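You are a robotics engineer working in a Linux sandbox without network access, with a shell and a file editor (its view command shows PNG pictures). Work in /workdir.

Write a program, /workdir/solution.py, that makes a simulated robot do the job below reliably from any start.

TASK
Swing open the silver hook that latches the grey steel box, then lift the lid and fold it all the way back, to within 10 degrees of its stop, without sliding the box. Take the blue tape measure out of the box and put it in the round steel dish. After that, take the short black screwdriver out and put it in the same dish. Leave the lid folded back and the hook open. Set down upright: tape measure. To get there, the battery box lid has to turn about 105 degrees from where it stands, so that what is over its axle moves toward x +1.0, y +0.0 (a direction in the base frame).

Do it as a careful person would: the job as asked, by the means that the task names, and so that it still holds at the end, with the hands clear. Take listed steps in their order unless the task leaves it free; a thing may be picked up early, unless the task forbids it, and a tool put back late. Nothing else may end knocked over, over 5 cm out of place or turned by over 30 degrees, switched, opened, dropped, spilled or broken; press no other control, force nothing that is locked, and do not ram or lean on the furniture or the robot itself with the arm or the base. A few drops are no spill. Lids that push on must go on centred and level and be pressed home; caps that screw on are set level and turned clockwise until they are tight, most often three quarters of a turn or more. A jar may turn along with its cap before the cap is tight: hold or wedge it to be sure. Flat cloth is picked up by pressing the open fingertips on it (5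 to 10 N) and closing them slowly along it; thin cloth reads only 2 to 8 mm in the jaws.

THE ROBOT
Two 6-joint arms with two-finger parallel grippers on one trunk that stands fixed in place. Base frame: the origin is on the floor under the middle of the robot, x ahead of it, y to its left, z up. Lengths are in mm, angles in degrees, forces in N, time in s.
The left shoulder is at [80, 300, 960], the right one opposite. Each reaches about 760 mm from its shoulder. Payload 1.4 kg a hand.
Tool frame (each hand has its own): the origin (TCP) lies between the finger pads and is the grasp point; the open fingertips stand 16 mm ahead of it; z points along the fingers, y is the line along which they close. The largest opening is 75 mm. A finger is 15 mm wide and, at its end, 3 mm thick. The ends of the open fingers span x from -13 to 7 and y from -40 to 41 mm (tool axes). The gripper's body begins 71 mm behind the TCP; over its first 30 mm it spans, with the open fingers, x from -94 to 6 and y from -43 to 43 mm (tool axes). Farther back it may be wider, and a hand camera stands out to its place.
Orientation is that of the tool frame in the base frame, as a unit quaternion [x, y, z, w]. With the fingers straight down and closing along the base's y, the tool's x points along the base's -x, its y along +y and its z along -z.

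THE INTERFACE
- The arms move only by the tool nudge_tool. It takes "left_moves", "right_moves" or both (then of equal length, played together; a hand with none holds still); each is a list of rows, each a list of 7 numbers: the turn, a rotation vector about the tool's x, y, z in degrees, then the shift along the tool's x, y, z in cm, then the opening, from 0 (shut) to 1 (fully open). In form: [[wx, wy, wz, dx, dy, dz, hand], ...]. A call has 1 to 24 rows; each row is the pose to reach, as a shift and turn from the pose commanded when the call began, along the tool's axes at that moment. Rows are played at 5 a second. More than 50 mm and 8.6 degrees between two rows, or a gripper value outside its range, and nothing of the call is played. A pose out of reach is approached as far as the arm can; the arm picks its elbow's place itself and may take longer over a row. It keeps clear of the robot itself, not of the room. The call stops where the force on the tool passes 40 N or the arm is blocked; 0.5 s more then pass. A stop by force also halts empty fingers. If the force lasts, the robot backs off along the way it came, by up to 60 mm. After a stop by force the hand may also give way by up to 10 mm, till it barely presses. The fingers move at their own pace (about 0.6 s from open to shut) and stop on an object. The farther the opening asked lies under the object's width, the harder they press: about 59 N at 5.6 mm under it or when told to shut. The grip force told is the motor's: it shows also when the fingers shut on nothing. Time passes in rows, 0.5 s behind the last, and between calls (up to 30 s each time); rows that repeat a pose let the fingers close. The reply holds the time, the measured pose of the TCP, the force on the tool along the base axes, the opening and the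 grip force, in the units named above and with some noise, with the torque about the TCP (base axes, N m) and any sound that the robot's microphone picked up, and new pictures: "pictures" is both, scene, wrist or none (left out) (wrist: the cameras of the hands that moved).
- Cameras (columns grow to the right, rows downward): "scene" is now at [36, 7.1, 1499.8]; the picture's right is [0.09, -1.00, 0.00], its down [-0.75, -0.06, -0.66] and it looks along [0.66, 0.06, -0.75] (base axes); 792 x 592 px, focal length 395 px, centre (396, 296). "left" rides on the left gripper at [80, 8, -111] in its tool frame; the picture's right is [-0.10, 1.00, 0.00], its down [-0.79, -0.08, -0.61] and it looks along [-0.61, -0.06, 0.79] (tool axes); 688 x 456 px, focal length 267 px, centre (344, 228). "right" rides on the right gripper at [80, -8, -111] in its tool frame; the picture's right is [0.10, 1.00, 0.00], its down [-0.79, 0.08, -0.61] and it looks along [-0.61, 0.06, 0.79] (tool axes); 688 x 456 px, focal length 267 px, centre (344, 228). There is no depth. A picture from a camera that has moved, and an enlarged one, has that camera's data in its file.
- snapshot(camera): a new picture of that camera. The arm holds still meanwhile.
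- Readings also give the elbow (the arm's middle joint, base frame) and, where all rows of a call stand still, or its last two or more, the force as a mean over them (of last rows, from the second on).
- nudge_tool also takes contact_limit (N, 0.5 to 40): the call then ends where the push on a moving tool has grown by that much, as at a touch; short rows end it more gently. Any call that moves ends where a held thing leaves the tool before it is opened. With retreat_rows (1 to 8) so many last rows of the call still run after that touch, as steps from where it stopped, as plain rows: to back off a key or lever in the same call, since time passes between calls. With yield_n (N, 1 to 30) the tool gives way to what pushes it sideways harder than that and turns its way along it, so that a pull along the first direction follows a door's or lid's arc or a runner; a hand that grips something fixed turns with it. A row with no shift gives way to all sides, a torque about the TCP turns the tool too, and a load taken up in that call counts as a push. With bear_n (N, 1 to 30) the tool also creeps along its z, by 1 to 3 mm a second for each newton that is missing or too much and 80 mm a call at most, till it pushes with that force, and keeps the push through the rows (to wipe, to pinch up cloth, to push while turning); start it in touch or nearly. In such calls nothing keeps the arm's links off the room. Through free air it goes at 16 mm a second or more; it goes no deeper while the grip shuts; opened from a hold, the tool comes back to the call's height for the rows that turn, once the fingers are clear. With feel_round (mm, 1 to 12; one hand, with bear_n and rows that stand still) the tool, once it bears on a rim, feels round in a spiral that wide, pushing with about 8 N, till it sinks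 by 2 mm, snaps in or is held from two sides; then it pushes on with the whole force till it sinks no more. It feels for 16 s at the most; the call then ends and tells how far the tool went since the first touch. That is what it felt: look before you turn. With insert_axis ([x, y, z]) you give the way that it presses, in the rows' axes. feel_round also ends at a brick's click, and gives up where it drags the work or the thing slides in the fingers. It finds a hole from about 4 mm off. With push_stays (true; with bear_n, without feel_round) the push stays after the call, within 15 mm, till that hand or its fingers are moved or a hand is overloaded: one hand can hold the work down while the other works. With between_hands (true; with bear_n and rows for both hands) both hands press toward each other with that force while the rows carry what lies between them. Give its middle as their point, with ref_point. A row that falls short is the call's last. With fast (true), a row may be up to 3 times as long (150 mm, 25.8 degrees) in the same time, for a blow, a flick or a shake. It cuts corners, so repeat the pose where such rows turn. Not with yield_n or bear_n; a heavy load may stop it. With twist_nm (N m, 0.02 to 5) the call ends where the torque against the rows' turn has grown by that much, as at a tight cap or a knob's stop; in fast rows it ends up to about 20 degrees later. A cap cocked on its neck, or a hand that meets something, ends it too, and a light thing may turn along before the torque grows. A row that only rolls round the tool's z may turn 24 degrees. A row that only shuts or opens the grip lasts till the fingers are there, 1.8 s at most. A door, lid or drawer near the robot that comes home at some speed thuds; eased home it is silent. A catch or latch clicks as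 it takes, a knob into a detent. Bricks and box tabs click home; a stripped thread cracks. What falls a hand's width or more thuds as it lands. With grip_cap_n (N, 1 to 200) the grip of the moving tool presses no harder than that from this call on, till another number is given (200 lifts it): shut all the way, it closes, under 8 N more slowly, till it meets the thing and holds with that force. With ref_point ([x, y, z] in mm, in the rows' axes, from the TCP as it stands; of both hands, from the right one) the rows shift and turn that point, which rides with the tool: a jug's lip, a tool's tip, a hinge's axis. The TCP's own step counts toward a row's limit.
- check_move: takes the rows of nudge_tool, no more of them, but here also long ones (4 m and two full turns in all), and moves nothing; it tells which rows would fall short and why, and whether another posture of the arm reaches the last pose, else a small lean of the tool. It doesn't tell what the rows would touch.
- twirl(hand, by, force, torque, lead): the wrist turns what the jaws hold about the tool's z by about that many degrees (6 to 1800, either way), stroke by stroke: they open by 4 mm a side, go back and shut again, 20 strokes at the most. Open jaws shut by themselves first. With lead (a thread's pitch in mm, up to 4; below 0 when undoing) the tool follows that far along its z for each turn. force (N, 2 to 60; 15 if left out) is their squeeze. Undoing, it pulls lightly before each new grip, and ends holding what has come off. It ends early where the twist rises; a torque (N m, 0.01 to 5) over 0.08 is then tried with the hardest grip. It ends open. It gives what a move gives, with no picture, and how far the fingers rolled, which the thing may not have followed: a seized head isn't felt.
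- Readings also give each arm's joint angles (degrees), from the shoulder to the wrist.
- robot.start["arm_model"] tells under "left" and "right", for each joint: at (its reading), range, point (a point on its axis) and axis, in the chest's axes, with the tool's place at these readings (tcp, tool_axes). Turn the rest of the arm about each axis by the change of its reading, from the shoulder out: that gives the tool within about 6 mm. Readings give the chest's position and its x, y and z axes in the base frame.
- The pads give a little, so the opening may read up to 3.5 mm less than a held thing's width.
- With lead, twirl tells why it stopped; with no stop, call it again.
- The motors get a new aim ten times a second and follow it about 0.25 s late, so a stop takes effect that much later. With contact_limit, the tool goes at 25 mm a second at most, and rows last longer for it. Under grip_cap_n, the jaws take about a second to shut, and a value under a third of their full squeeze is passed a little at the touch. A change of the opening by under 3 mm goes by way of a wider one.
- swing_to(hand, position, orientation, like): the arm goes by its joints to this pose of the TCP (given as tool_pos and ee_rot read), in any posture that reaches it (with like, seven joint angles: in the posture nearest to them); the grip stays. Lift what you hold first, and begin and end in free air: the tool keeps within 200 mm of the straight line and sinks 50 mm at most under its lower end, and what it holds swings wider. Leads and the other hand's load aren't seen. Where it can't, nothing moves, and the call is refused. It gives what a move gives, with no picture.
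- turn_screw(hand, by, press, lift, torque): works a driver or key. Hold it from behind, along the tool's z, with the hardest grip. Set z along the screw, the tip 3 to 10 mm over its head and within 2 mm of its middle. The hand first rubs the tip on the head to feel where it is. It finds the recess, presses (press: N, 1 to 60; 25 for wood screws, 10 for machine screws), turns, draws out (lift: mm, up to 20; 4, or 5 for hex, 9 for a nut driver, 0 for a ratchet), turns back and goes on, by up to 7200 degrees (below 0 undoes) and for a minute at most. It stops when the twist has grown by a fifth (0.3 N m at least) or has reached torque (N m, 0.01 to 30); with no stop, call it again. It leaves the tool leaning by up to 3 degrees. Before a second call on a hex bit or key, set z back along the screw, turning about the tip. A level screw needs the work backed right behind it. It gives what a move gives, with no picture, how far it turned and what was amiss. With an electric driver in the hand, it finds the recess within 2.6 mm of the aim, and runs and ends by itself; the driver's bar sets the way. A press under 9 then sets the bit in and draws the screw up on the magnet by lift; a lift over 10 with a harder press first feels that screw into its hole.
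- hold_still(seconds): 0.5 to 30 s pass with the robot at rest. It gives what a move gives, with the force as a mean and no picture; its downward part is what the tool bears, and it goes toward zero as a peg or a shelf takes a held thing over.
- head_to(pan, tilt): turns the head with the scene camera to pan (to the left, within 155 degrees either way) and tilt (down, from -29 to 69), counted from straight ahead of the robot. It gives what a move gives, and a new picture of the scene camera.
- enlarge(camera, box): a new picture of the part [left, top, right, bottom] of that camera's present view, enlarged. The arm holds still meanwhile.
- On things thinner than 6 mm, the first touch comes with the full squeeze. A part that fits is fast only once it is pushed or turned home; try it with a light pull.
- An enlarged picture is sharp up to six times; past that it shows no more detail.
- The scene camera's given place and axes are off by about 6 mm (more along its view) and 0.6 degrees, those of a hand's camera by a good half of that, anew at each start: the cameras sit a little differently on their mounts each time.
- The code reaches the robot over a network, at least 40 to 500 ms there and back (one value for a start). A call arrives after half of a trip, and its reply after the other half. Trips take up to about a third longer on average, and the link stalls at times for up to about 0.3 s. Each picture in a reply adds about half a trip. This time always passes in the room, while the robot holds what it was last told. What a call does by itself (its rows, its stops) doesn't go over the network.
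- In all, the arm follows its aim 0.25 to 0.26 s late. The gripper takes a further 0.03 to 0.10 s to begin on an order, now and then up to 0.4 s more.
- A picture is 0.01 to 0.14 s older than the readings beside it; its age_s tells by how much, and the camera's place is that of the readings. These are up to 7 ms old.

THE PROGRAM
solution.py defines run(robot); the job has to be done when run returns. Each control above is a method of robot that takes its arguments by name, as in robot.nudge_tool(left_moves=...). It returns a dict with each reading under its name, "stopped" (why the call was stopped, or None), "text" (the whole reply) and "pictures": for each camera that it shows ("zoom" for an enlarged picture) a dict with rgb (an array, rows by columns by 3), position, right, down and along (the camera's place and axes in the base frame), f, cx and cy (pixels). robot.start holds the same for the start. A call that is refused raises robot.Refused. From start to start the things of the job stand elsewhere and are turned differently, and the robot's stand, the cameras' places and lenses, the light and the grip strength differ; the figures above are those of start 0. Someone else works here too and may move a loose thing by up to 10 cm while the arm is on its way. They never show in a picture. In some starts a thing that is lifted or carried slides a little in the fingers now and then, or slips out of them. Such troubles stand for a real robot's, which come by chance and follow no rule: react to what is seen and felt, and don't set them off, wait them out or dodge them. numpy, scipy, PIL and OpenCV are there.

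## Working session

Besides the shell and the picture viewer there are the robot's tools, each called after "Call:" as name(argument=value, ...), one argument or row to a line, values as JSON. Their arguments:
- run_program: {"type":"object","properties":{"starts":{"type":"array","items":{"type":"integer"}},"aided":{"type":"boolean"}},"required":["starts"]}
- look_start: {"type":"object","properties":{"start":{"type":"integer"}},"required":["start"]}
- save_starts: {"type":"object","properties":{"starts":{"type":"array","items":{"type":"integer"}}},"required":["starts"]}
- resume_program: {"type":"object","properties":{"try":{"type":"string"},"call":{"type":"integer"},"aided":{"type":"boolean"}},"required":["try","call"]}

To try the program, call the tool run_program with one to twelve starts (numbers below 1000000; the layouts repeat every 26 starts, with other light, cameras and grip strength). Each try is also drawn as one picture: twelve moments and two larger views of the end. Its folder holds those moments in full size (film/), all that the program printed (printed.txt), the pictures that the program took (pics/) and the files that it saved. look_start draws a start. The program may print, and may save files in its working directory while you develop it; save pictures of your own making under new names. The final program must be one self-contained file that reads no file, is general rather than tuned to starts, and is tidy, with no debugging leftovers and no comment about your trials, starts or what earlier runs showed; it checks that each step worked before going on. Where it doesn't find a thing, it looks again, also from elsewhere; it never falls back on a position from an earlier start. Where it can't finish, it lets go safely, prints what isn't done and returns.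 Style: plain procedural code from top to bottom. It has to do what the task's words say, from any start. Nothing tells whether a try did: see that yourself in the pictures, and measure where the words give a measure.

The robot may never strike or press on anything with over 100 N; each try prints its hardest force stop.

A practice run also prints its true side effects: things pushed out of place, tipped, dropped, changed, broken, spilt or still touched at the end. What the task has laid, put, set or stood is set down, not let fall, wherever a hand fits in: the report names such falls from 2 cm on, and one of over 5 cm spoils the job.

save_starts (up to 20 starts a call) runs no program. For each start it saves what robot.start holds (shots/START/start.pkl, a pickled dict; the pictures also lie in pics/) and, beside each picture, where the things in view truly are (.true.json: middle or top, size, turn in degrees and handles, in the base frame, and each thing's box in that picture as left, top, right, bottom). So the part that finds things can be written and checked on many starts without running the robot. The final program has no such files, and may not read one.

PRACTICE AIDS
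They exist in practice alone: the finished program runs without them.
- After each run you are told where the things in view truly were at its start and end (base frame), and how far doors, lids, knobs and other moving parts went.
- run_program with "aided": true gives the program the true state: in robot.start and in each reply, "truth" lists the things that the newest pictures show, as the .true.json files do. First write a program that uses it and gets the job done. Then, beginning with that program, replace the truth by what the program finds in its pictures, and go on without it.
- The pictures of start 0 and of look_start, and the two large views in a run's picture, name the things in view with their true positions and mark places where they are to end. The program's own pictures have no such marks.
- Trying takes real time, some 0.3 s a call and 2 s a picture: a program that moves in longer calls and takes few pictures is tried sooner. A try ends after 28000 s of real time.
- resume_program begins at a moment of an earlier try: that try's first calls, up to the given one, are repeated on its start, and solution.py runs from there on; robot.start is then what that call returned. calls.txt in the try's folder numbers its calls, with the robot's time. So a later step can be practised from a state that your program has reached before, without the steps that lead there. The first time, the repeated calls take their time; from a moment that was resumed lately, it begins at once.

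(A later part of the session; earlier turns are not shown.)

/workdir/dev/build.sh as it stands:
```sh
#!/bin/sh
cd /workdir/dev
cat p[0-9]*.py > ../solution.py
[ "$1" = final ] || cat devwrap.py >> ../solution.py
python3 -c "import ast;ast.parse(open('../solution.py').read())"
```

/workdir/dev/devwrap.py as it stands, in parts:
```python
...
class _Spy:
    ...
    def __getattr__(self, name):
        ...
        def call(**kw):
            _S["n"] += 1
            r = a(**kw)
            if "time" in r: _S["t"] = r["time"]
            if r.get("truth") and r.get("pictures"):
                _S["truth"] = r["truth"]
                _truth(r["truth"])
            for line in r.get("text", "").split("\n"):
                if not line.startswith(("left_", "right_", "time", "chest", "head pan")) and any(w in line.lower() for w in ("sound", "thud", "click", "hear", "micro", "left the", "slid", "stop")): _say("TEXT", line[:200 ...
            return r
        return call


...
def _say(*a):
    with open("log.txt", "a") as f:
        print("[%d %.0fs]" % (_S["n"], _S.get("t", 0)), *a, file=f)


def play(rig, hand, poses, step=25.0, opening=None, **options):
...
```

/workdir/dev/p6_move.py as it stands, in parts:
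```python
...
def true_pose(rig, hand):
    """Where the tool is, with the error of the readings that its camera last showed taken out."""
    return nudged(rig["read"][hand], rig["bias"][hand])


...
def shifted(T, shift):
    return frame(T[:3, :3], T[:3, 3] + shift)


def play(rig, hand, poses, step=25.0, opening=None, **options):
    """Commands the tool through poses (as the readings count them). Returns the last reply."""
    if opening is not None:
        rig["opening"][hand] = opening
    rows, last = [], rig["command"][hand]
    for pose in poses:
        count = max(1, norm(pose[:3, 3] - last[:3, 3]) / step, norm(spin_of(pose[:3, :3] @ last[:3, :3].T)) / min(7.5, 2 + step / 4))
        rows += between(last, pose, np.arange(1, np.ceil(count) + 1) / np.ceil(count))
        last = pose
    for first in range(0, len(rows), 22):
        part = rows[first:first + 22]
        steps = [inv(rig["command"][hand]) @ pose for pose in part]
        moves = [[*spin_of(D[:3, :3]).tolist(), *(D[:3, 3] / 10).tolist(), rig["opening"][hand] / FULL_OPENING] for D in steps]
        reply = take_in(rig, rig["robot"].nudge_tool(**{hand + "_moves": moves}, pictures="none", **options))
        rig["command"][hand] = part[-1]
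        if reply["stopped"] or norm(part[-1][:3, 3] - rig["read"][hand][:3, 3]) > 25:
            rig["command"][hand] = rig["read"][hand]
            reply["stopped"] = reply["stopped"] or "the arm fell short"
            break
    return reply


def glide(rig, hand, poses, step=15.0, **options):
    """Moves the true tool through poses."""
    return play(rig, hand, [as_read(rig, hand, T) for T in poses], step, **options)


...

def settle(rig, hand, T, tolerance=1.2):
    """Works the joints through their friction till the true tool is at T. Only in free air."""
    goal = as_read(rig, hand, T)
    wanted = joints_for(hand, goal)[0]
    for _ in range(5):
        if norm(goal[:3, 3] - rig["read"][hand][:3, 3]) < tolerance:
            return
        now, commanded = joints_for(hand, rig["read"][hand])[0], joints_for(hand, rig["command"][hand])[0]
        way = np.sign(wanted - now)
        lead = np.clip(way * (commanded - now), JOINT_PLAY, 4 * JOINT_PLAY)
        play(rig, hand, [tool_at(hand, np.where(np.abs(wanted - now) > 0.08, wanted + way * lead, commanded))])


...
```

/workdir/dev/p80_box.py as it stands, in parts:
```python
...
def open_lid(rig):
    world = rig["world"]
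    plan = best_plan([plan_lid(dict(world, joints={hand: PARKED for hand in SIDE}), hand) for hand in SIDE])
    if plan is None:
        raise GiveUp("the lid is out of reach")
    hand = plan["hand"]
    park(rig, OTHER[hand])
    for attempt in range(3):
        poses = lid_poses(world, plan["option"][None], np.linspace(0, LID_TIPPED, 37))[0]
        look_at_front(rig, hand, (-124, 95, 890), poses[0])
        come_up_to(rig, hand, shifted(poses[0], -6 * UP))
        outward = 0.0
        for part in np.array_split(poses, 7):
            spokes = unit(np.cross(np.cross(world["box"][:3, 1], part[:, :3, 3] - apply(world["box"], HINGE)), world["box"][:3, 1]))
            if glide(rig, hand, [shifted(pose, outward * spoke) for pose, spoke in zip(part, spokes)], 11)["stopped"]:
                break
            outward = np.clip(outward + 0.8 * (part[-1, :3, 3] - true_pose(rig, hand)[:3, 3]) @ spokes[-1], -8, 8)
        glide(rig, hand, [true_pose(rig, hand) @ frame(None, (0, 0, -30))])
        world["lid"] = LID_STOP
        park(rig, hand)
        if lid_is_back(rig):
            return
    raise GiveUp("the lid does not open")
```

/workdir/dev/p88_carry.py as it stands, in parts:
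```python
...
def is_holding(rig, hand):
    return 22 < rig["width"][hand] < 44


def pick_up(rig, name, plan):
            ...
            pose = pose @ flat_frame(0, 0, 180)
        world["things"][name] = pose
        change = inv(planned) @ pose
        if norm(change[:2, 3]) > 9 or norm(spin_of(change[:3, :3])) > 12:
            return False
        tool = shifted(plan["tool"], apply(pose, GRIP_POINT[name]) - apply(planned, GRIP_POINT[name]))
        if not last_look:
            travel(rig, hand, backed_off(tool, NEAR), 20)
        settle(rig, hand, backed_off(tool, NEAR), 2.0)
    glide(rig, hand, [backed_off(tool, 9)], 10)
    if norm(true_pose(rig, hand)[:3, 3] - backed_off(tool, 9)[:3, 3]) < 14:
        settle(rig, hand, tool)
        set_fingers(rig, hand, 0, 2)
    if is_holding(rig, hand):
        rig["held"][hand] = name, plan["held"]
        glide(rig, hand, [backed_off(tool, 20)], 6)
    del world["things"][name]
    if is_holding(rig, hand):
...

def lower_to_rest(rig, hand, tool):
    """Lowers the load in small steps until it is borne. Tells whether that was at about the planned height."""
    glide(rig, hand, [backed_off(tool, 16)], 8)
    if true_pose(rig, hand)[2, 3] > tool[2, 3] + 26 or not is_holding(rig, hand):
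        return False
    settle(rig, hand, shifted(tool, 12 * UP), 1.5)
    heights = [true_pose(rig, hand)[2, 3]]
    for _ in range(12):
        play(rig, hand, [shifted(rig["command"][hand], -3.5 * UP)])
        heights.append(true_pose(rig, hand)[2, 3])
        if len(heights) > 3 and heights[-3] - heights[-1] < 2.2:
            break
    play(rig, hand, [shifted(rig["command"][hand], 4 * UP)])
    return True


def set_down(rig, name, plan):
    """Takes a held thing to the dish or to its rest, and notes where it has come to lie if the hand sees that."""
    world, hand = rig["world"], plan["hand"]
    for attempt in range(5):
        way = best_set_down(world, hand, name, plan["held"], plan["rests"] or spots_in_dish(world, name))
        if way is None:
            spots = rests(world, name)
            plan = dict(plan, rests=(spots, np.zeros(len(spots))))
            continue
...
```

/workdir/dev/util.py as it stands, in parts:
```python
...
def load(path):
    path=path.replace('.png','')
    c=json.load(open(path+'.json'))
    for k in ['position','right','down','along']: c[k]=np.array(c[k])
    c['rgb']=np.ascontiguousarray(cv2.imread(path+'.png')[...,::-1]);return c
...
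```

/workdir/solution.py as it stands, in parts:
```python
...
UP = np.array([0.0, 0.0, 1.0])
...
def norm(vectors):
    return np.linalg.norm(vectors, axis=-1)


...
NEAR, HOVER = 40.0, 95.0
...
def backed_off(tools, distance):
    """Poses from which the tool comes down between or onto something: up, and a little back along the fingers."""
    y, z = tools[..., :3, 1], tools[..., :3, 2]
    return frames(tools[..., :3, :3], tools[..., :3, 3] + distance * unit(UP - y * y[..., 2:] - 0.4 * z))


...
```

```bash
cd /workdir/dev; python3 - <<'E'
import pickle,numpy as np
np.set_printoptions(precision=2,suppress=True,linewidth=200)
for run in ("007_start1","007_start4"):
    d=pickle.load(open(f"../runs/{run}/dev.pkl","rb"))["log"]
    if run=="007_start4": d=d[:40]
    for hand in ("left","right"):
        L=[l for l in d if l[0]==hand and not any(w in l[1] for w in ("open_lid","open_hook","set_down","lower"))]
        if len(L)<5: continue
        mv=np.array([l[4]-l[2] for l in L]); e=np.array([l[3]-l[4] for l in L])
        print(run,hand,len(L))
        for j in range(6):
            big=np.abs(mv[:,j])>1; sm=(np.abs(mv[:,j])>0.15)&~big; st=np.abs(mv[:,j])<=0.15
            f=lambda m:(np.percentile((e[:,j]*np.sign(mv[:,j]))[m],[10,50,90]) if m.sum() else None,m.sum())
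            print(" j",j,"big",*f(big),"small",*f(sm),"still |e|",np.percentile(np.abs(e[st,j]),[50,90]) if st.sum() else None)
d=pickle.load(open("../runs/007_start1/dev.pkl","rb"))["log"]
k=[i for i,l in enumerate(d) if "pick_up" in l[1]][0]
for l in d[k+2:k+32]: print(l[1][:18].ljust(18),"mv",l[4]-l[2],"e",l[3]-l[4])
E
```

```text
007_start1 left 13
 j 0 big [-0.19  0.08  0.47] 6 small [0.26 0.26 0.26] 1 still |e| [0.25 0.4 ]
 j 1 big [0.01 0.35 0.43] 7 small [0.61 0.78 1.02] 4 still |e| [0.26 0.37]
 j 2 big [-0.17  0.75  1.15] 7 small [0.36 0.47 0.68] 4 still |e| [0.34 0.59]
 j 3 big [0.24 0.53 0.6 ] 8 small [-0.01  0.08  0.19] 3 still |e| [0.62 1.  ]
 j 4 big [0.04 0.27 0.61] 6 small [-0.05  0.04  0.21] 3 still |e| [0.25 0.51]
 j 5 big [0.2  0.3  0.66] 5 small [0.19 0.36 0.53] 3 still |e| [0.14 0.36]
007_start1 right 61
 j 0 big [-0.27  0.19  0.42] 13 small [0.03 0.23 0.42] 14 still |e| [0.18 0.36]
 j 1 big [-0.47  0.51  0.96] 23 small [0.24 0.5  1.36] 14 still |e| [0.5  0.86]
 j 2 big [-0.55  0.2   1.91] 31 small [-0.38  0.6   1.28] 14 still |e| [0.41 1.23]
 j 3 big [-0.19  0.22  0.88] 33 small [-0.52  0.39  0.66] 15 still |e| [0.36 0.94]
 j 4 big [0.14 0.45 0.58] 11 small [-0.12  0.21  0.39] 17 still |e| [0.28 0.43]
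 j 5 big [0.12 0.37 0.63] 14 small [-0.18  0.12  0.37] 15 still |e| [0.16 0.44]
007_start4 left 30
 j 0 big [-0.42  0.13  0.24] 10 small [0.08 0.12 0.18] 5 still |e| [0.18 0.27]
 j 1 big [-0.08  0.59  1.1 ] 14 small [-0.05  0.61  1.03] 7 still |e| [0.56 0.84]
 j 2 big [-0.14  0.38  1.01] 14 small [0.34 0.43 0.64] 4 still |e| [0.36 0.59]
 j 3 big [0.02 0.52 1.16] 13 small [-0.49  0.33  0.52] 10 still |e| [0.52 0.6 ]
 j 4 big [-0.07  0.24  0.79] 10 small [-0.07  0.15  0.36] 9 still |e| [0.09 0.4 ]
 j 5 big [-0.86  0.31  0.57] 6 small [-0.12  0.16  0.35] 14 still |e| [0.28 0.47]
travel<pick_up     mv [ -0.22   3.66  16.51 -20.66   0.1    0.28] e [-0.41  0.62  0.3  -0.22 -0.24 -0.05]
settle<pick_up     mv [-0.41 -0.    1.83 -1.26 -0.22  0.09] e [-0.43  1.19 -1.17  0.63 -0.27 -0.07]
settle<pick_up     mv [-0.04  0.89 -2.59  1.67 -0.03 -0.03] e [-0.4   0.39  0.03 -0.13 -0.26 -0.04]
settle<pick_up     mv [ 0.04 -0.07  0.88 -0.75 -0.02  0.11] e [-0.38 -0.56  0.78 -0.39 -0.27 -0.18]
settle<pick_up     mv [-0.03 -0.77  2.24 -1.06  0.03 -0.41] e [-0.31 -1.12  0.26 -0.34 -0.32 -0.27]
settle<pick_up     mv [-0.19 -0.38 -0.34 -0.14 -0.2  -0.04] e [-0.25 -0.82 -0.45 -0.16 -0.09 -0.24]
glide<pick_up      mv [ 0.13  1.82  2.08 -4.51  0.09  0.01] e [-0.1   0.98 -0.27  0.01 -0.05 -0.07]
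settle<pick_up     mv [ 0.03  2.35  0.04 -1.45  0.01 -0.03] e [-0.3   0.48  0.08  0.01 -0.06 -0.03]
settle<pick_up     mv [-0.14 -0.14 -0.42  0.73 -0.07 -0.11] e [-0.33 -0.42 -0.16  0.03 -0.08  0.05]
settle<pick_up     mv [-0.05  0.12 -0.11 -0.06 -0.07 -0.03] e [-0.33 -0.81  0.73 -0.68 -0.33 -0.03]
settle<pick_up     mv [-0.02 -0.11  0.17 -0.2  -0.15 -0.08] e [-0.25 -0.96  0.72 -0.67 -0.24  0.02]
settle<pick_up     mv [-0.13 -0.49  1.27 -1.06  0.03 -0.11] e [-0.15 -0.57 -0.37  0.19  0.17  0.05]
set_fingers<pick_u mv [-0.03  0.02 -0.09  0.03  0.28 -0.04] e [-0.15 -0.68 -0.12 -0.   -0.08  0.08]
glide<pick_up      mv [ 0.08 -0.23 -0.41  3.22 -0.38  0.01] e [ 0.07 -1.63 -1.34  0.3   0.13  0.05]
glide<pick_up      mv [-0.07 -4.72 -8.42 13.35 -0.02 -0.06] e [ 0.2  -1.94 -0.93 -0.04  0.09  0.19]
travel<set_down    mv [-48.68   0.96 -15.62  13.86  -0.35  28.53] e [-0.07  0.1  -1.62  0.55 -0.31  0.33]
travel<set_down    mv [ -0.13   2.91  14.54 -16.14   0.57   0.03] e [-0.04 -0.26 -0.22 -0.06  0.34 -0.3 ]
settle<set_down    mv [-0.03  0.05 -0.03  0.12  0.3  -0.44] e [-0.04 -0.45 -0.7  -0.02  0.46 -0.12]
settle<set_down    mv [ 0.01 -0.05 -0.09 -0.14  0.18  0.33] e [-0.08 -0.64 -0.99  0.13  0.4   0.16]
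settle<set_down    mv [-0.08 -0.06 -0.09  0.13  0.07 -0.17] e [-0.19 -0.83 -1.19  0.42  0.31 -0.25]
settle<set_down    mv [ 0.03 -0.09 -0.08  0.09 -0.24 -0.05] e [-0.21 -0.86 -1.29  0.35 -0.2  -0.17]
settle<set_down    mv [-0.08 -0.3   2.03 -1.25 -0.21 -0.06] e [-0.3  -1.35 -0.54  0.01 -0.36 -0.38]
settle<set_down    mv [-0.09 -0.08 -0.5   0.72 -0.02 -0.07] e [-0.2  -1.37 -0.8  -0.15 -0.35 -0.38]
settle<set_down    mv [-0.04  0.18 -0.25 -0.34 -0.12  0.02] e [-0.15 -1.52 -0.81 -0.49 -0.25 -0.36]
settle<set_down    mv [ 0.25 -0.12  0.19 -0.72 -0.1  -0.02] e [ 0.04 -1.33 -1.25  0.35 -0.17 -0.32]
settle<set_down    mv [-0.27  0.06 -0.16  0.17  0.28 -0.17] e [-0.15 -1.41 -1.46  0.9   0.13 -0.08]
glide<lower_to_res mv [ 0.16  0.36  3.5  -3.75 -0.    0.28] e [ 0.    0.36 -0.72  0.05 -0.03  0.08]
settle<lower_to_re mv [-0.02  1.18 -0.67 -0.51  0.02  0.35] e [-0.02  0.02 -0.82 -0.21 -0.05  0.11]
settle<lower_to_re mv [-0.01  0.02 -0.16  0.17 -0.01 -0.41] e [-0.03 -0.48 -1.01  0.51 -0.02  0.07]
settle<lower_to_re mv [ 0.09 -0.09  0.09  0.36  0.08  0.32] e [-0.13 -0.66 -1.36  0.37 -0.1   0.14]
```

```bash
cd /workdir/runs/007_start1; ls pics | grep png | tr '\n' ' '; cat ../../dev/lib.py ../../dev/util.py ../../dev/mont.py; head -5 calls.txt | cut -c1-200; cat printed.txt | head
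```

```text
000_left.png 000_right.png 000_scene.png 009_scene.png 010_scene.png 011_zoom.png 012_scene.png 013_scene.png 014_zoom.png 019_right.png 024_right.png 038_right.png 046_left.png 051_left.png 071_scene.png 072_zoom.png 073_scene.png 074_zoom.png 075_scene.png 076_zoom.png 077_scene.png 078_zoom.png 079_scene.png 080_zoom.png 085_right.png 089_right.png 093_right.png 098_right.png 113_right.png 119_right.png 141_right.png 146_right.png 153_right.png 169_right.png 173_right.png 193_right.png 196_scene.png 197_zoom.png 198_scene.png 199_zoom.png import glob
from util import *
for _f in sorted(glob.glob('/workdir/dev/p[0-9]*.py')): exec(compile(open(_f).read(),_f,'exec'))
def draw(view,edges,seen=None,im=None,S=2,col=(0,255,0)):
    if im is None:
        im=cv2.resize((255*(view['rgb']/255.)**0.7).astype(np.uint8),None,fx=S,fy=S,interpolation=cv2.INTER_CUBIC)
        cs,_=cv2.findContours(cv2.resize(view['hidden'],None,fx=S,fy=S,interpolation=0),cv2.RETR_LIST,cv2.CHAIN_APPROX_SIMPLE);cv2.drawContours(im,cs,-1,(0,128,255),1)
    p=pixels(view,edges[:,:3]);ok=(edges[:,2]>10)&(True if seen is None else seen)
    for x,y in p[ok]:
        if abs(x)<3000 and abs(y)<3000: cv2.circle(im,(int(round((x+.5)*S-.5)),int(round((y+.5)*S-.5))),1,col,-1)
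    return im
def grid(ims,cols,w):
    ims=[cv2.resize(i,(w,int(i.shape[0]*w/i.shape[1])),interpolation=cv2.INTER_AREA) for i in ims]
    h=max(i.shape[0] for i in ims);M=np.zeros((h*((len(ims)+cols-1)//cols),w*cols,3),np.uint8)
    for k,i in enumerate(ims): M[k//cols*h:k//cols*h+i.shape[0],k%cols*w:k%cols*w+w]=i
    return M
import json,pickle,numpy as np,cv2
np.set_printoptions(precision=2,suppress=True,linewidth=160)
def load(path):
    path=path.replace('.png','')
    c=json.load(open(path+'.json'))
    for k in ['position','right','down','along']: c[k]=np.array(c[k])
    c['rgb']=np.ascontiguousarray(cv2.imread(path+'.png')[...,::-1]);return c
def truth(i):
    return {t['name']:t for t in json.load(open(f'/workdir/shots/{i%26}/pics/000_scene.true.json'))['things']}
def truebox(i):
    h=truth(i)['battery box hook'];a=np.array(h['axis']);yaw=np.radians(round(np.degrees(np.arctan2(a[1],a[0]))/45)*45)
    a=np.array([np.cos(yaw),np.sin(yaw),0]);p=np.array(h['pivot'])+106*a
    B=np.eye(4);B[:3,0]=a;B[:3,1]=[-a[1],a[0],0];B[:2,3]=p[:2];return B
def start(i): return pickle.load(open(f'/workdir/shots/{i}/start.pkl','rb'))
def save(name,im): cv2.imwrite('/workdir/pics/'+name+'.png',np.ascontiguousarray(im[...,::-1]))
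import sys
from PIL import Image,ImageDraw
out=sys.argv[1];cols=int(sys.argv[2]);w=int(sys.argv[3]);fs=sys.argv[4:]
ims=[Image.open(f).convert('RGB') for f in fs]
ims=[i.resize((w,int(i.height*w/i.width)),Image.LANCZOS) for i in ims]
h=max(i.height for i in ims)
M=Image.new('RGB',(w*cols,h*((len(ims)+cols-1)//cols)))
for k,i in enumerate(ims):
    ImageDraw.Draw(i).text((3,3),'/'.join(fs[k].split('/')[-3:]).replace('pics/','').replace('.png',''),fill=(0,255,0))
    M.paste(i,((k%cols)*w,(k//cols)*h))
M.save(out)
1 2.3 s nudge_tool
2 7.4 s nudge_tool
3 8.8 s nudge_tool
4 10.7 s nudge_tool
5 15.8 s nudge_tool
in dish [np.True_, np.True_]
```

```bash
cd /workdir/runs/007_start1/pics; python3 ../../../dev/mont.py /workdir/pics/m.png 3 500 093_right.png 098_right.png 113_right.png 146_right.png 153_right.png 169_right.png 173_right.png 193_right.png 199_zoom.png
```

```text
(no output)
```

View /workdir/pics/m.png

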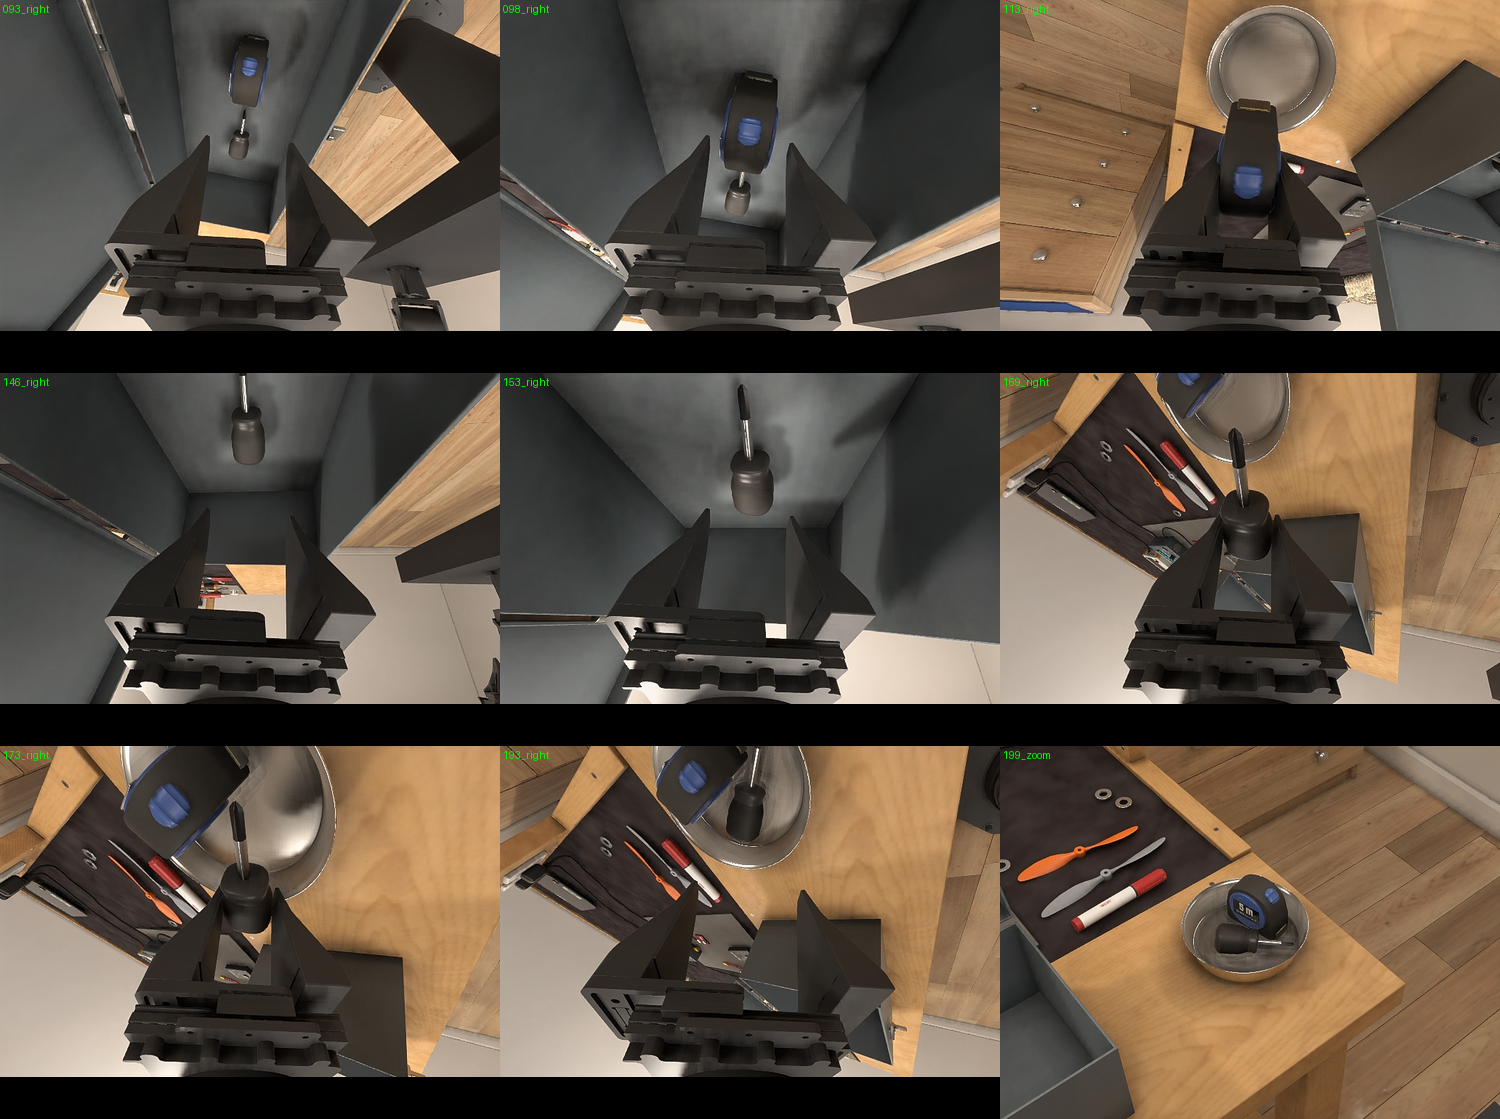

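```bash
cd /workdir/dev; python3 - <<'E'
import re
def sub(f,a,b):
    s=open(f).read(); assert s.count(a)==1,(f,a,s.count(a)); open(f,'w').write(s.replace(a,b))
sub('p6_move.py','''        if reply["stopped"] or norm(part[-1][:3, 3] - rig["read"][hand][:3, 3]) > 25:
            rig["command"][hand] = rig["read"][hand]
            reply["stopped"] = reply["stopped"] or "the arm fell short"
            break
''','''        if reply["stopped"]:
            rig["command"][hand] = rig["read"][hand]
            break
''')
sub('p6_move.py','''def glide(rig''','''def lag_of(rig, hand):
    """How far the soft arm stands from its command."""
    return rig["read"][hand][:3, 3] - rig["command"][hand][:3, 3]


def glide(rig''')
sub('p6_move.py','tolerance=1.2','tolerance=2.0')
sub('p80_box.py','''            if glide(rig, hand, [shifted(pose, outward * spoke) for pose, spoke in zip(part, spokes)], 11)["stopped"]:
                break
''','''            reply = glide(rig, hand, [shifted(pose, outward * spoke) for pose, spoke in zip(part, spokes)], 11)
            if reply["stopped"] or norm(lag_of(rig, hand)) > 48:
                glide(rig, hand, [poses[0]], 11)
                break
''')
s=open('p88_carry.py').read()
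a=s.index('def lower_to_rest'); b=s.index('def set_down')
s=s[:a]+'''def lower_to_rest(rig, hand, tool):
    """Lowers the load in small steps until it is borne. Tells whether that was at about the planned height."""
    glide(rig, hand, [backed_off(tool, 18)], 8)
    lags = [lag_of(rig, hand)[2]]
    for _ in range(12):
        if not is_holding(rig, hand):
            return False
        miss = tool[:3, 3] - true_pose(rig, hand)[:3, 3]
        if len(lags) > 1 and lags[-1] > np.median(lags) + 6 and lags[-1] > lags[-2] + 2:
            break
        play(rig, hand, [shifted(rig["command"][hand], (*np.clip(0.5 * miss[:2], -3, 3), -5))])
        lags.append(lag_of(rig, hand)[2])
    play(rig, hand, [shifted(rig["command"][hand], 4 * UP)])
    return miss[2] > -16


'''+s[b:]
s=s.replace('''        settle(rig, hand, backed_off(tool, NEAR), 2.0)
    glide''','''        settle(rig, hand, backed_off(tool, NEAR), 4.0)
    glide''')
s=s.replace('''            settle(rig, hand, backed_off(tool, NEAR), 2.0)
        else''','''        else''')
open('p88_carry.py','w').write(s)
sub('devwrap.py','''            return r
        return call
''','''            if r.get("stopped"): _say("TEXT STOP", name, repr(r["stopped"]), " | ".join(l for l in r["text"].split("\\n") if not l.startswith(("left_", "right_", "time", "chest", "head pan")))[:500])
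            return r
        return call
''')
E
cat > brief.py <<'E'
import sys,re
keys=("TEXT","TRUTH","plan_","pick_up (","lower_to_rest (","hook_angle","best_set_down","find_thing","end cpu","see_again","in_hand")
for d in sys.argv[1:]:
    print("==",d)
    for l in open(d+"/log.txt"):
        if any(k in l for k in keys):
            l=re.sub(r"\s+"," ",l).replace("array(","").replace("'","").replace("tape measure","tape").replace("screwdriver","drv")
            l=re.sub(r"cpu 0\.\d $","",l)
            print(l[:170] if "STOP" not in l else l[:600])
E
./build.sh; cd /workdir; python3 -c "import ast;ast.parse(open('solution.py').read())"
```

```text
(no output)
```

Call:
run_program(
  starts=[4,0,3,6],
  aided=true,
)

```text
start 4: the program ran to its end; ended at 405 s after 161 calls; force stops 0; side effects: none; picture: runs/008_start4/film.png
truly, at the start (base frame, mm): battery box hook middle [491.0, 65.0, 880.0], turned to 0.0 degrees (shut 0.0, open 70.0); battery box lid middle [573.0, -5.0, 904.0], turned to -0.0 degrees (shut 0.0, open 105.0); tape measure middle [530.0, -35.0, 797.0], turned -135.0 degrees; dish top [346.0, -270.0, 774.0], turned 33.0 degrees; steel parts dish middle [346.0, -270.0, 781.0], turned 33.0 degrees; marker pen middle [444.0, -359.0, 769.0], turned -132.0 degrees; grey propeller middle [475.0, -404.0, 765.0], turned -129.0 degrees; orange propeller middle [521.0, -443.0, 765.0], turned -139.0 degrees; washer middle [487.0, -555.0, 761.0], turned -135.0 degrees; cell key middle [677.0, -199.0, 783.0], slid to -0.0 (shut 0.0, open 2.0); washer middle [521.0, -571.0, 761.0], turned -135.0 degrees; cell checker middle [687.0, -207.0, 773.0], turned -127.0 degrees; steel battery box middle [573.0, -7.0,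 821.0], turned -135.0 degrees; charger's balance board middle [742.0, -339.0, 772.0], turned -145.0 degrees; balance board lead middle [740.0, -422.0, 770.0]; fireproof charging slab top [788.0, -301.0, 766.0], turned -135.0 degrees
truly, at the end (base frame, mm): battery box hook middle [478.0, 52.0, 857.0], turned to 70.0 degrees (shut 0.0, open 70.0); battery box lid middle [678.0, -111.0, 980.0], turned to 105.0 degrees (shut 0.0, open 105.0); tape measure middle [371.0, -291.0, 807.0], turned -135.0 degrees; dish top [347.0, -270.0, 774.0], turned 33.0 degrees; stubby screwdriver middle [322.0, -272.0, 790.0], turned -102.0 degrees; steel parts dish middle [347.0, -270.0, 781.0], turned 33.0 degrees
truly, parts that move: battery box hook turns from 0 (shut) to 70 (open) degrees: 0 at the start, 0 to 70 on the way, 70 at the end; battery box lid turns from 0 (shut) to 105 (open) degrees: -0 at the start, -0 to 105 on the way, 105 at the end; cell key slides from 0 (shut) to 2 (open) mm: -0 at the start, -0 to -0 on the way, -0 at the end; start key slides from 0 (shut) to 2 (open) mm: -0 at the start, -0 to -0 on the way, -0 at the end
in dish [np.True_, np.True_]

start 0: the program ran to its end; ended at 281 s after 120 calls; force stops 0; side effects: none; picture: runs/008_start0/film.png
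truly, at the start (base frame, mm): battery box hook middle [451.0, 243.0, 880.0], turned to 0.0 degrees (shut 0.0, open 70.0); battery box lid middle [558.0, 251.0, 904.0], turned to -0.0 degrees (shut 0.0, open 105.0); dish top [501.0, -78.0, 774.0], turned 39.0 degrees; steel parts dish middle [501.0, -78.0, 781.0], turned 39.0 degrees; steel battery box middle [560.0, 250.0, 821.0], turned -90.0 degrees; sanding block middle [530.0, 600.0, 775.0], turned -90.0 degrees; marker pen middle [718.0, -90.0, 769.0], turned -87.0 degrees; small battery middle [785.0, 320.0, 778.0], turned 178.0 degrees; cell checker middle [782.0, 190.0, 773.0], turned -82.0 degrees; grey propeller middle [772.0, -100.0, 765.0], turned -84.0 degrees
truly, at the end (base frame, mm): battery box hook middle [451.0, 225.0, 858.0], turned to 66.0 degrees (shut 0.0, open 70.0); battery box lid middle [708.0, 251.0, 980.0], turned to 105.0 degrees (shut 0.0, open 105.0); tape measure middle [515.0, -50.0, 807.0], turned -30.0 degrees; dish top [501.0, -78.0, 774.0], turned 39.0 degrees; stubby screwdriver middle [484.0, -86.0, 790.0], turned 116.0 degrees; steel parts dish middle [501.0, -78.0, 781.0], turned 39.0 degrees
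truly, parts that move: battery box hook turns from 0 (shut) to 70 (open) degrees: 0 at the start, 0 to 66 on the way, 66 at the end; battery box lid turns from 0 (shut) to 105 (open) degrees: -0 at the start, -0 to 105 on the way, 105 at the end; cell key slides from 0 (shut) to 2 (open) mm: -0 at the start, -0 to -0 on the way, -0 at the end
in dish [np.True_, np.True_]

start 3: the program crashed; ended at 317 s after 151 calls; force stops 0; side effects: none; picture: runs/008_start3/film.png
truly, at the start (base frame, mm): battery box hook middle [501.0, -7.0, 880.0], turned to 0.0 degrees (shut 0.0, open 70.0); battery box lid middle [608.0, 1.0, 904.0], turned to -0.0 degrees (shut 0.0, open 105.0); steel parts dish middle [591.0, -447.0, 781.0], turned -160.0 degrees; sanding block middle [580.0, 350.0, 775.0], turned -90.0 degrees; steel battery box middle [610.0, 0.0, 821.0], turned -90.0 degrees; marker pen middle [768.0, -340.0, 769.0], turned -87.0 degrees; 4 mm hex key middle [780.0, 185.0, 762.0], turned -70.0 degrees; grey propeller middle [822.0, -350.0, 765.0], turned -84.0 degrees
truly, at the end (base frame, mm): battery box hook middle [501.0, -25.0, 857.0], turned to 70.0 degrees (shut 0.0, open 70.0); battery box lid middle [758.0, 1.0, 980.0], turned to 105.0 degrees (shut 0.0, open 105.0); tape measure middle [559.0, -449.0, 807.0], turned 90.0 degrees; stubby screwdriver middle [600.0, 60.0, 780.0], turned -90.0 degrees; steel parts dish middle [591.0, -447.0, 781.0], turned -160.0 degrees; steel battery box middle [610.0, 0.0, 821.0], turned -90.0 degrees; small battery middle [835.0, 70.0, 778.0], turned 178.0 degrees; cell key middle [819.0, -62.0, 783.0], slid to -0.0 (shut 0.0, open 2.0); cell checker middle [832.0, -60.0, 773.0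], turned -82.0 degrees; sanding block middle [580.0, 350.0, 775.0], turned -90.0 degrees
truly, parts that move: battery box hook turns from 0 (shut) to 70 (open) degrees: 0 at the start, 0 to 70 on the way, 70 at the end; battery box lid turns from 0 (shut) to 105 (open) degrees: -0 at the start, -0 to 105 on the way, 105 at the end; motor bell turns from 0 (shut) to 360 (open) degrees: 0 at the start, 0 to 0 on the way, 0 at the end; cell key slides from 0 (shut) to 2 (open) mm: -0 at the start, -0 to -0 on the way, -0 at the end
Traceback (most recent call last):
  File "solution.py", line 1830, in run
    _run(_Spy(robot))
    ~~~~^^^^^^^^^^^^^
  File "solution.py", line 1694, in run
    move_to_dish(rig, DRIVER)
    ~~~~~~~~~~~~^^^^^^^^^^^^^
  File "solution.py", line 1671, in move_to_dish
    raise GiveUp(f"the {name} cannot be taken to the dish")
<run_path>.GiveUp: the screwdriver cannot be taken to the dish

start 6: the program crashed; ended at 299 s after 162 calls; force stops 0; side effects: none; picture: runs/008_start6/film.png
truly, at the start (base frame, mm): battery box hook middle [360.0, -75.0, 880.0], turned to 0.0 degrees (shut 0.0, open 70.0); battery box lid middle [429.0, 7.0, 904.0], turned to -0.0 degrees (shut 0.0, open 105.0); tape measure middle [459.0, -36.0, 797.0], turned -45.0 degrees; dish top [629.0, -306.0, 774.0], turned -107.0 degrees; steel parts dish middle [629.0, -306.0, 781.0], turned -107.0 degrees; 4 mm hex key middle [421.0, 258.0, 762.0], turned -25.0 degrees; small screw middle [477.0, 278.0, 762.0], turned -25.0 degrees; small screw middle [500.0, 307.0, 762.0], turned 30.0 degrees; small screw middle [510.0, 280.0, 762.0], turned 85.0 degrees; logger's USB plug middle [499.0, 359.0, 764.0], turned 141.0 degrees; small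 battery middle [541.0, 216.0, 778.0], turned -137.0 degrees; balance wire middle [584.0, 282.0, 776.0]; balance wire middle [585.0, 281.0, 773.0]; big battery middle [325.0, 495.0, 781.0], turned -167.0 degrees; small battery's balance plug middle [602.0, 311.0, 769.0], turned -35.0 degrees; battery lead middle [621.0, 269.0, 774.0]
truly, at the end (base frame, mm): battery box hook middle [373.0, -78.0, 857.0], turned to 70.0 degrees (shut 0.0, open 70.0); battery box lid middle [542.0, 116.0, 980.0], turned to 105.0 degrees (shut 0.0, open 105.0); tape measure middle [639.0, -337.0, 807.0], turned 16.0 degrees; dish top [629.0, -306.0, 774.0], turned -106.0 degrees; stubby screwdriver middle [387.0, 52.0, 780.0], turned -47.0 degrees; steel parts dish middle [629.0, -306.0, 781.0], turned -106.0 degrees; spinner nut middle [206.0, 575.0, 874.0], turned -89.0 degrees; pliers middle [-23.0, 779.0, 768.0], turned 37.0 degrees; black propeller middle [217.0, 575.0, 874.0], turned -89.0 degrees; motor bell middle [241.0, 576.0, 874.0], turned to 0.0 degrees (shut 0.0, open 360.0); marker pen middle [783.0, -122.0, 769.0], turned -42.0 degrees; steel battery box middle [435.0, 15.0, 821.0], turned -47.0 degrees; grey propeller middle [829.0, -91.0, 765.0], turned -39.0 degrees; module plug middle [257.0, 637.0, 773.0], turned 151.0 degrees
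truly, parts that move: battery box hook turns from 0 (shut) to 70 (open) degrees: 0 at the start, 0 to 70 on the way, 70 at the end; battery box lid turns from 0 (shut) to 105 (open) degrees: -0 at the start, -0 to 105 on the way, 105 at the end; motor bell turns from 0 (shut) to 360 (open) degrees: 0 at the start, 0 to 0 on the way, 0 at the end
Traceback (most recent call last):
  File "solution.py", line 1830, in run
    _run(_Spy(robot))
    ~~~~^^^^^^^^^^^^^
  File "solution.py", line 1694, in run
    move_to_dish(rig, DRIVER)
    ~~~~~~~~~~~~^^^^^^^^^^^^^
  File "solution.py", line 1671, in move_to_dish
    raise GiveUp(f"the {name} cannot be taken to the dish")
<run_path>.GiveUp: the screwdriver cannot be taken to the dish
```

```bash
cd /workdir/runs; python3 ../dev/brief.py 008_start4 008_start3 008_start6 | cut -c1-150
```

```text
== 008_start4
[7 17s] TRUTH {hook: 0.0,  lid: -0.0, tape: [-11, -50, 764, -90] tilt 1, stee: [25, -346, 760, 78] tilt 0, box: [573.0, -7.0, -45.0]} 
[12 31s] plan_hook {hand: left, score: 27.2, option: [0.0, 65.0, 20.0], rest: False} 
[12 31s] plan_hook {hand: right, score: 19.6, option: [30.0, 55.0, -20.0], rest: False} 
[34 63s] TRUTH {hook: 70.0} 
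[34 63s] hook_angle 70.19582064701922 
[34 63s] plan_lid {hand: left, score: -0.8, option: [0.0, 85.0, -90.0, 15.0, 95.0], rest: False} 
[34 63s] plan_lid {hand: right, score: -10.4, option: [50.0, 85.0, -90.0, 60.0, 80.0], rest: False} 
[56 102s] TRUTH { lid: 105.0, tape: [-12, -49, 764, -90] tilt 1, stub: [-11, 60, 764, -90] tilt 0, stee: [24, -346, 760, 78] tilt 0, box: [573.0, -8.0
[59 106s] find_thing (tape, [ -9.7, -50.3, 764. , 90.6])) cpu 2.5 
[59 106s] find_thing (drv, [-10.2, 58.1, 764. , -90.4])) cpu 3.9 
[59 106s] plan_move {hand: right, score: -13.3, option: [0.0, 20.0, 0.0, 20.0], rest: False} cpu 2.3 
[64 130s] see_again (tape, [-12.1, -51.8, 764. , 93.6])) 
[67 133s] see_again (tape, [ -9.6, -52.1, 764. , 90.4])) 
[73 141s] pick_up (True, tape) cpu 4.5 
[73 141s] best_set_down {score: -0.0, option: [0.0, 0.0], rest: False} [ 54.5 -345.8 774. 90.8] 
[75 146s] TRUTH {tape: [48, -361, 909, -89] tilt 4} 
[77 148s] TRUTH {tape: [53, -351, 804, -89] tilt 2} 
[83 154s] lower_to_rest (np.True_, planned, [ 59.8, -352.6, 809.5, -89.2])) 
[88 160s] TRUTH {tape: [57, -343, 774, -90] tilt 1, stee: [25, -345, 760, 78] tilt 0} 
[88 160s] see_again (tape, [ 58.8, -347.7, 774. , 91.4])) 
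[88 160s] plan_move {hand: right, score: -20.4, option: [180.0, 50.0, 0.0, 0.0], rest: False} cpu 13.8 
[91 178s] find_thing (drv, None) cpu 1.7 
[91 178s] see_again (drv, None) cpu 1.7 
[91 178s] pick_up (False, drv) cpu 2.5 
[95 191s] find_thing (drv, [-10.2, 58.1, 764. , -90.4])) cpu 3.2 
[95 191s] plan_move {hand: right, score: -20.4, option: [180.0, 50.0, 0.0, 0.0], rest: False} cpu 13.4 
[100 222s] find_thing (drv, None) cpu 1.5 
[100 222s] see_again (drv, None) cpu 1.6 
[100 222s] pick_up (False, drv) cpu 3.8 
[104 234s] find_thing (drv, [-10.1, 58.1, 764. , -90.5])) cpu 3.4 
[104 234s] plan_move {hand: right, score: -20.4, option: [180.0, 50.0, 0.0, 0.0], rest: False} cpu 13.5 
[109 265s] find_thing (drv, None) cpu 1.5 
[109 265s] see_again (drv, None) cpu 1.6 
[109 265s] pick_up (False, drv) cpu 2.9 
[113 278s] find_thing (drv, [-10.2, 58.1, 764. , -90.4])) cpu 3.6 
[113 278s] plan_move {hand: right, score: -20.4, option: [180.0, 50.0, 0.0, 0.0], rest: False} cpu 13.4 
[118 311s] find_thing (drv, None) cpu 1.7 
[118 311s] see_again (drv, None) cpu 1.8 
[118 311s] pick_up (False, drv) cpu 4.0 
[122 324s] find_thing (drv, [-10.1, 58.1, 764. , -90.4])) cpu 3.2 
[122 324s] plan_move {hand: right, score: -20.4, option: [180.0, 50.0, 0.0, 0.0], rest: False} cpu 13.8 
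[126 353s] see_again (drv, [-10.5, 58.6, 764. , -90.7])) 
[131 358s] see_again (drv, [-10.1, 58.4, 764. , -90.4])) 
[138 366s] pick_up (True, drv) cpu 2.7 
[138 366s] best_set_down {score: -13.6, option: [20.0, -20.0], rest: False} [ 8.3 -362.3 774. -54.2] 
[141 373s] TRUTH {stub: [-16, -410, 905, -52] tilt 29} 
[141 373s] see_again (tape, [ 56.7, -348.4, 774. , 90.7])) 
[143 376s] TRUTH {stub: [-2, -373, 805, -53] tilt 28} 
[143 376s] see_again (tape, [ 57.5, -348.9, 774. , 89.7])) 
[150 383s] lower_to_rest (np.True_, planned, [ -8.2, -347.4, 799.3, -37.1])) 
[155 389s] TRUTH {stub: [9, -364, 768, -57] tilt 22} 
[155 389s] see_again (drv, [ 10.8, -365. , 774. , -54.1])) 
[159 398s] find_thing (tape, None) cpu 1.9 
[159 398s] find_thing (drv, None) cpu 3.1 
[161 404s] find_thing (tape, [ 55.1, -343.3, 774. , 90.1])) cpu 2.1 
[161 404s] find_thing (drv, [ 8.8, -363.9, 774. , -54.5])) cpu 4.0 
[161 404s] end cpu 151 
== 008_start3
[7 18s] TRUTH {hook: 0.0,  lid: -0.0, stee: [-19, -447, 760, -160] tilt 0, box: [610.0, 0.0, 0.0]} 
[12 30s] plan_hook {hand: left, score: 27.2, option: [0.0, 65.0, 20.0], rest: False} 
[12 30s] plan_hook {hand: right, score: 27.2, option: [0.0, 65.0, 20.0], rest: False} 
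[32 63s] TRUTH {hook: 70.0, stee: [-20, -447, 760, -160] tilt 0, box: [611.0, 0.0, 0.0]} 
[32 63s] hook_angle 70.20242656418553 
[32 63s] plan_lid {hand: left, score: -1.7, option: [10.0, 85.0, 90.0, 0.0, 95.0], rest: False} 
[32 63s] plan_lid {hand: right, score: -3.5, option: [0.0, 85.0, 90.0, 15.0, 95.0], rest: False} 
[51 98s] TEXT heard: thud 
[53 103s] TRUTH {stee: [-19, -447, 760, -160] tilt 0, box: [610.0, 0.0, 0.0]} 
[74 145s] TEXT heard: thud 
[103 198s] TRUTH { lid: 105.0, tape: [-11, -50, 764, -90] tilt 1, stub: [-10, 60, 764, -90] tilt 0} 
[106 201s] find_thing (tape, [ -8.8, -50.3, 764. , 92.1])) cpu 1.7 
[106 201s] find_thing (drv, [-11.2, 58.6, 764. , -92.9])) cpu 2.9 
[106 201s] plan_move {hand: right, score: -13.9, option: [180.0, -20.0, -12.0, 0.0], rest: False} cpu 1.0 
[110 217s] see_again (tape, [ -9.5, -49.4, 764. , 92.2])) 
[113 220s] find_thing (tape, [ -8.9, -48.2, 764. , 91.7])) cpu 1.2 
[113 220s] see_again (tape, [ -8.9, -48.2, 764. , 91.7])) cpu 1.3 
[122 232s] pick_up (True, tape) cpu 2.3 
[122 232s] best_set_down {score: -9.2, option: [0.0, 0.0], rest: False} [ -54.2 -446.4 774. -90.1] 
[125 242s] TRUTH {tape: [-54, -430, 865, 89] tilt 3} 
[127 244s] TRUTH {tape: [-56, -436, 810, 90] tilt 2} 
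[135 251s] lower_to_rest (np.True_, planned, [ -54.1, -450.8, 812.2, -90.1])) 
[140 257s] TRUTH {tape: [-51, -449, 774, 90] tilt 1} 
[140 257s] see_again (tape, [ -52.6, -446.2, 774. , -90.5])) 
[140 257s] plan_move {hand: right, score: -53.2, option: [180.0, 50.0, 6.0, -10.0], rest: True} cpu 14.9 
[143 278s] find_thing (drv, None) cpu 1.3 
[143 278s] see_again (drv, None) cpu 1.4 
[143 278s] pick_up (False, drv) cpu 2.1 
[147 288s] find_thing (drv, [-11.2, 58.7, 764. , -92.9])) cpu 2.7 
[147 288s] plan_move {hand: right, score: -53.2, option: [180.0, 50.0, 6.0, -10.0], rest: True} cpu 14.8 
[151 316s] find_thing (drv, [ 62.7, 169.5, 764. , 168. ])) cpu 1.5 
[151 316s] see_again (drv, [ 62.7, 169.5, 764. , 168. ])) cpu 1.6 
[151 316s] pick_up (False, drv) cpu 2.2 
[151 316s] plan_move None cpu 31.7 
[151 316s] end cpu 106 
== 008_start6
[7 17s] TRUTH {hook: 0.0,  lid: -0.0, tape: [-12, -49, 764, -90] tilt 1, stee: [-82, -361, 760, -152] tilt 0, box: [432.0, 7.0, 45.0]} 
[12 31s] plan_hook {hand: left, score: 19.0, option: [-20.0, 55.0, 0.0], rest: False} 
[12 31s] plan_hook {hand: right, score: 25.5, option: [0.0, 55.0, 20.0], rest: False} 
[31 59s] TRUTH {hook: 56.0} 
[31 59s] hook_angle 54.96789291909405 
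[47 80s] TRUTH {hook: 70.0} 
[47 80s] hook_angle 69.77208922398773 
[47 80s] plan_lid {hand: left, score: -16.0, option: [-30.0, 65.0, 90.0, -15.0, 65.0], rest: False} 
[47 80s] plan_lid {hand: right, score: -7.0, option: [20.0, 65.0, 90.0, 0.0, 95.0], rest: False} 
[68 118s] TRUTH { lid: 105.0, tape: [-11, -50, 764, -90] tilt 1, stub: [-10, 60, 764, -90] tilt 0, stee: [-77, -367, 760, -150] tilt 0, box: [435.0, 1
[71 122s] find_thing (tape, [-10.2, -50.9, 764. , 89.2])) cpu 1.9 
[71 122s] find_thing (drv, [-10.9, 59.5, 764. , -90.1])) cpu 3.6 
[71 122s] plan_move {hand: right, score: -3.1, option: [180.0, 30.0, -6.0, 0.0], rest: False} cpu 1.0 
[75 138s] see_again (tape, [ -9.5, -48.7, 764. , 91.3])) 
[78 142s] find_thing (tape, [ -7.7, -66.7, 764. , 83.9])) cpu 1.5 
[78 142s] see_again (tape, [ -7.7, -66.7, 764. , 83.9])) cpu 1.6 
[78 142s] pick_up (False, tape) cpu 2.6 
[78 142s] plan_move {hand: right, score: -3.1, option: [180.0, 30.0, -6.0, 0.0], rest: False} 
[81 147s] see_again (tape, [-10.5, -56.4, 764. , 86.5])) 
[81 147s] pick_up (False, tape) 
[81 147s] plan_move {hand: right, score: -3.1, option: [180.0, 30.0, -6.0, 0.0], rest: False} 
[84 150s] see_again (tape, [-10. , -49.6, 764. , 89.4])) 
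[87 154s] find_thing (tape, None) cpu 1.6 
[87 154s] see_again (tape, None) cpu 1.7 
[87 154s] pick_up (False, tape) cpu 2.4 
[91 164s] find_thing (tape, [ -9.9, -50.8, 764. , 90.1])) cpu 1.9 
[91 164s] plan_move {hand: right, score: -3.1, option: [180.0, 30.0, -6.0, 0.0], rest: False} 
[95 176s] find_thing (tape, [-10.7, -48.3, 764. , 88.2])) cpu 1.2 
[95 176s] see_again (tape, [-10.7, -48.3, 764. , 88.2])) cpu 1.3 
[98 180s] see_again (tape, [ -8.7, -50.5, 764. , 90. ])) 
[103 188s] pick_up (True, tape) cpu 2.3 
[103 188s] best_set_down {score: -0.9, option: [0.0, 0.0], rest: False} [ -92.7 -396. 774. 152.3] 
[105 192s] TRUTH {tape: [-124, -381, 913, -28] tilt 1} 
[107 196s] TRUTH {tape: [-110, -389, 808, -28] tilt 1} 
[114 203s] lower_to_rest (np.True_, planned, [ -97.9, -393.1, 808.6, 152.3])) 
[119 209s] TRUTH {tape: [-91, -396, 774, -27] tilt 1, stee: [-77, -367, 760, -149] tilt 0} 
[119 209s] see_again (tape, [ -92.9, -398.7, 774. , 151.8])) 
[119 209s] plan_move {hand: right, score: -8.9, option: [180.0, 20.0, 0.0, 0.0], rest: False} cpu 4.1 
[122 219s] see_again (drv, [-10.2, 61.1, 764. , -90.5])) 
[129 226s] see_again (drv, [ -9.3, 61.6, 764. , -90.8])) 
[138 237s] pick_up (False, drv) cpu 1.1 
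[142 247s] find_thing (drv, [-10.6, 59.2, 764. , -90.2])) cpu 3.5 
[142 247s] plan_move {hand: right, score: -8.9, option: [180.0, 20.0, 0.0, 0.0], rest: False} cpu 4.4 
[146 259s] find_thing (drv, None) 
[146 259s] see_again (drv, None) 
[146 259s] pick_up (False, drv) 
[150 265s] find_thing (drv, [-10.6, 59.2, 764. , -90.2])) cpu 3.6 
[150 265s] plan_move {hand: right, score: -9.0, option: [180.0, 20.0, 0.0, 0.0], rest: False} cpu 4.3 
[154 278s] find_thing (drv, None) cpu 2.0 
[154 278s] see_again (drv, None) cpu 2.0 
[154 278s] pick_up (False, drv) cpu 2.8 
[158 286s] find_thing (drv, [-10.6, 59.2, 764. , -90.3])) cpu 3.3 
[158 286s] plan_move {hand: right, score: -8.9, option: [180.0, 20.0, 0.0, 0.0], rest: False} cpu 4.2 
[162 299s] find_thing (drv, [ 85.5, 125.4, 764. , -87.4])) cpu 2.0 
[162 299s] see_again (drv, [ 85.5, 125.4, 764. , -87.4])) cpu 2.1 
[162 299s] pick_up (False, drv) cpu 2.8 
[162 299s] plan_move None cpu 34.9 
[162 299s] end cpu 111 
```

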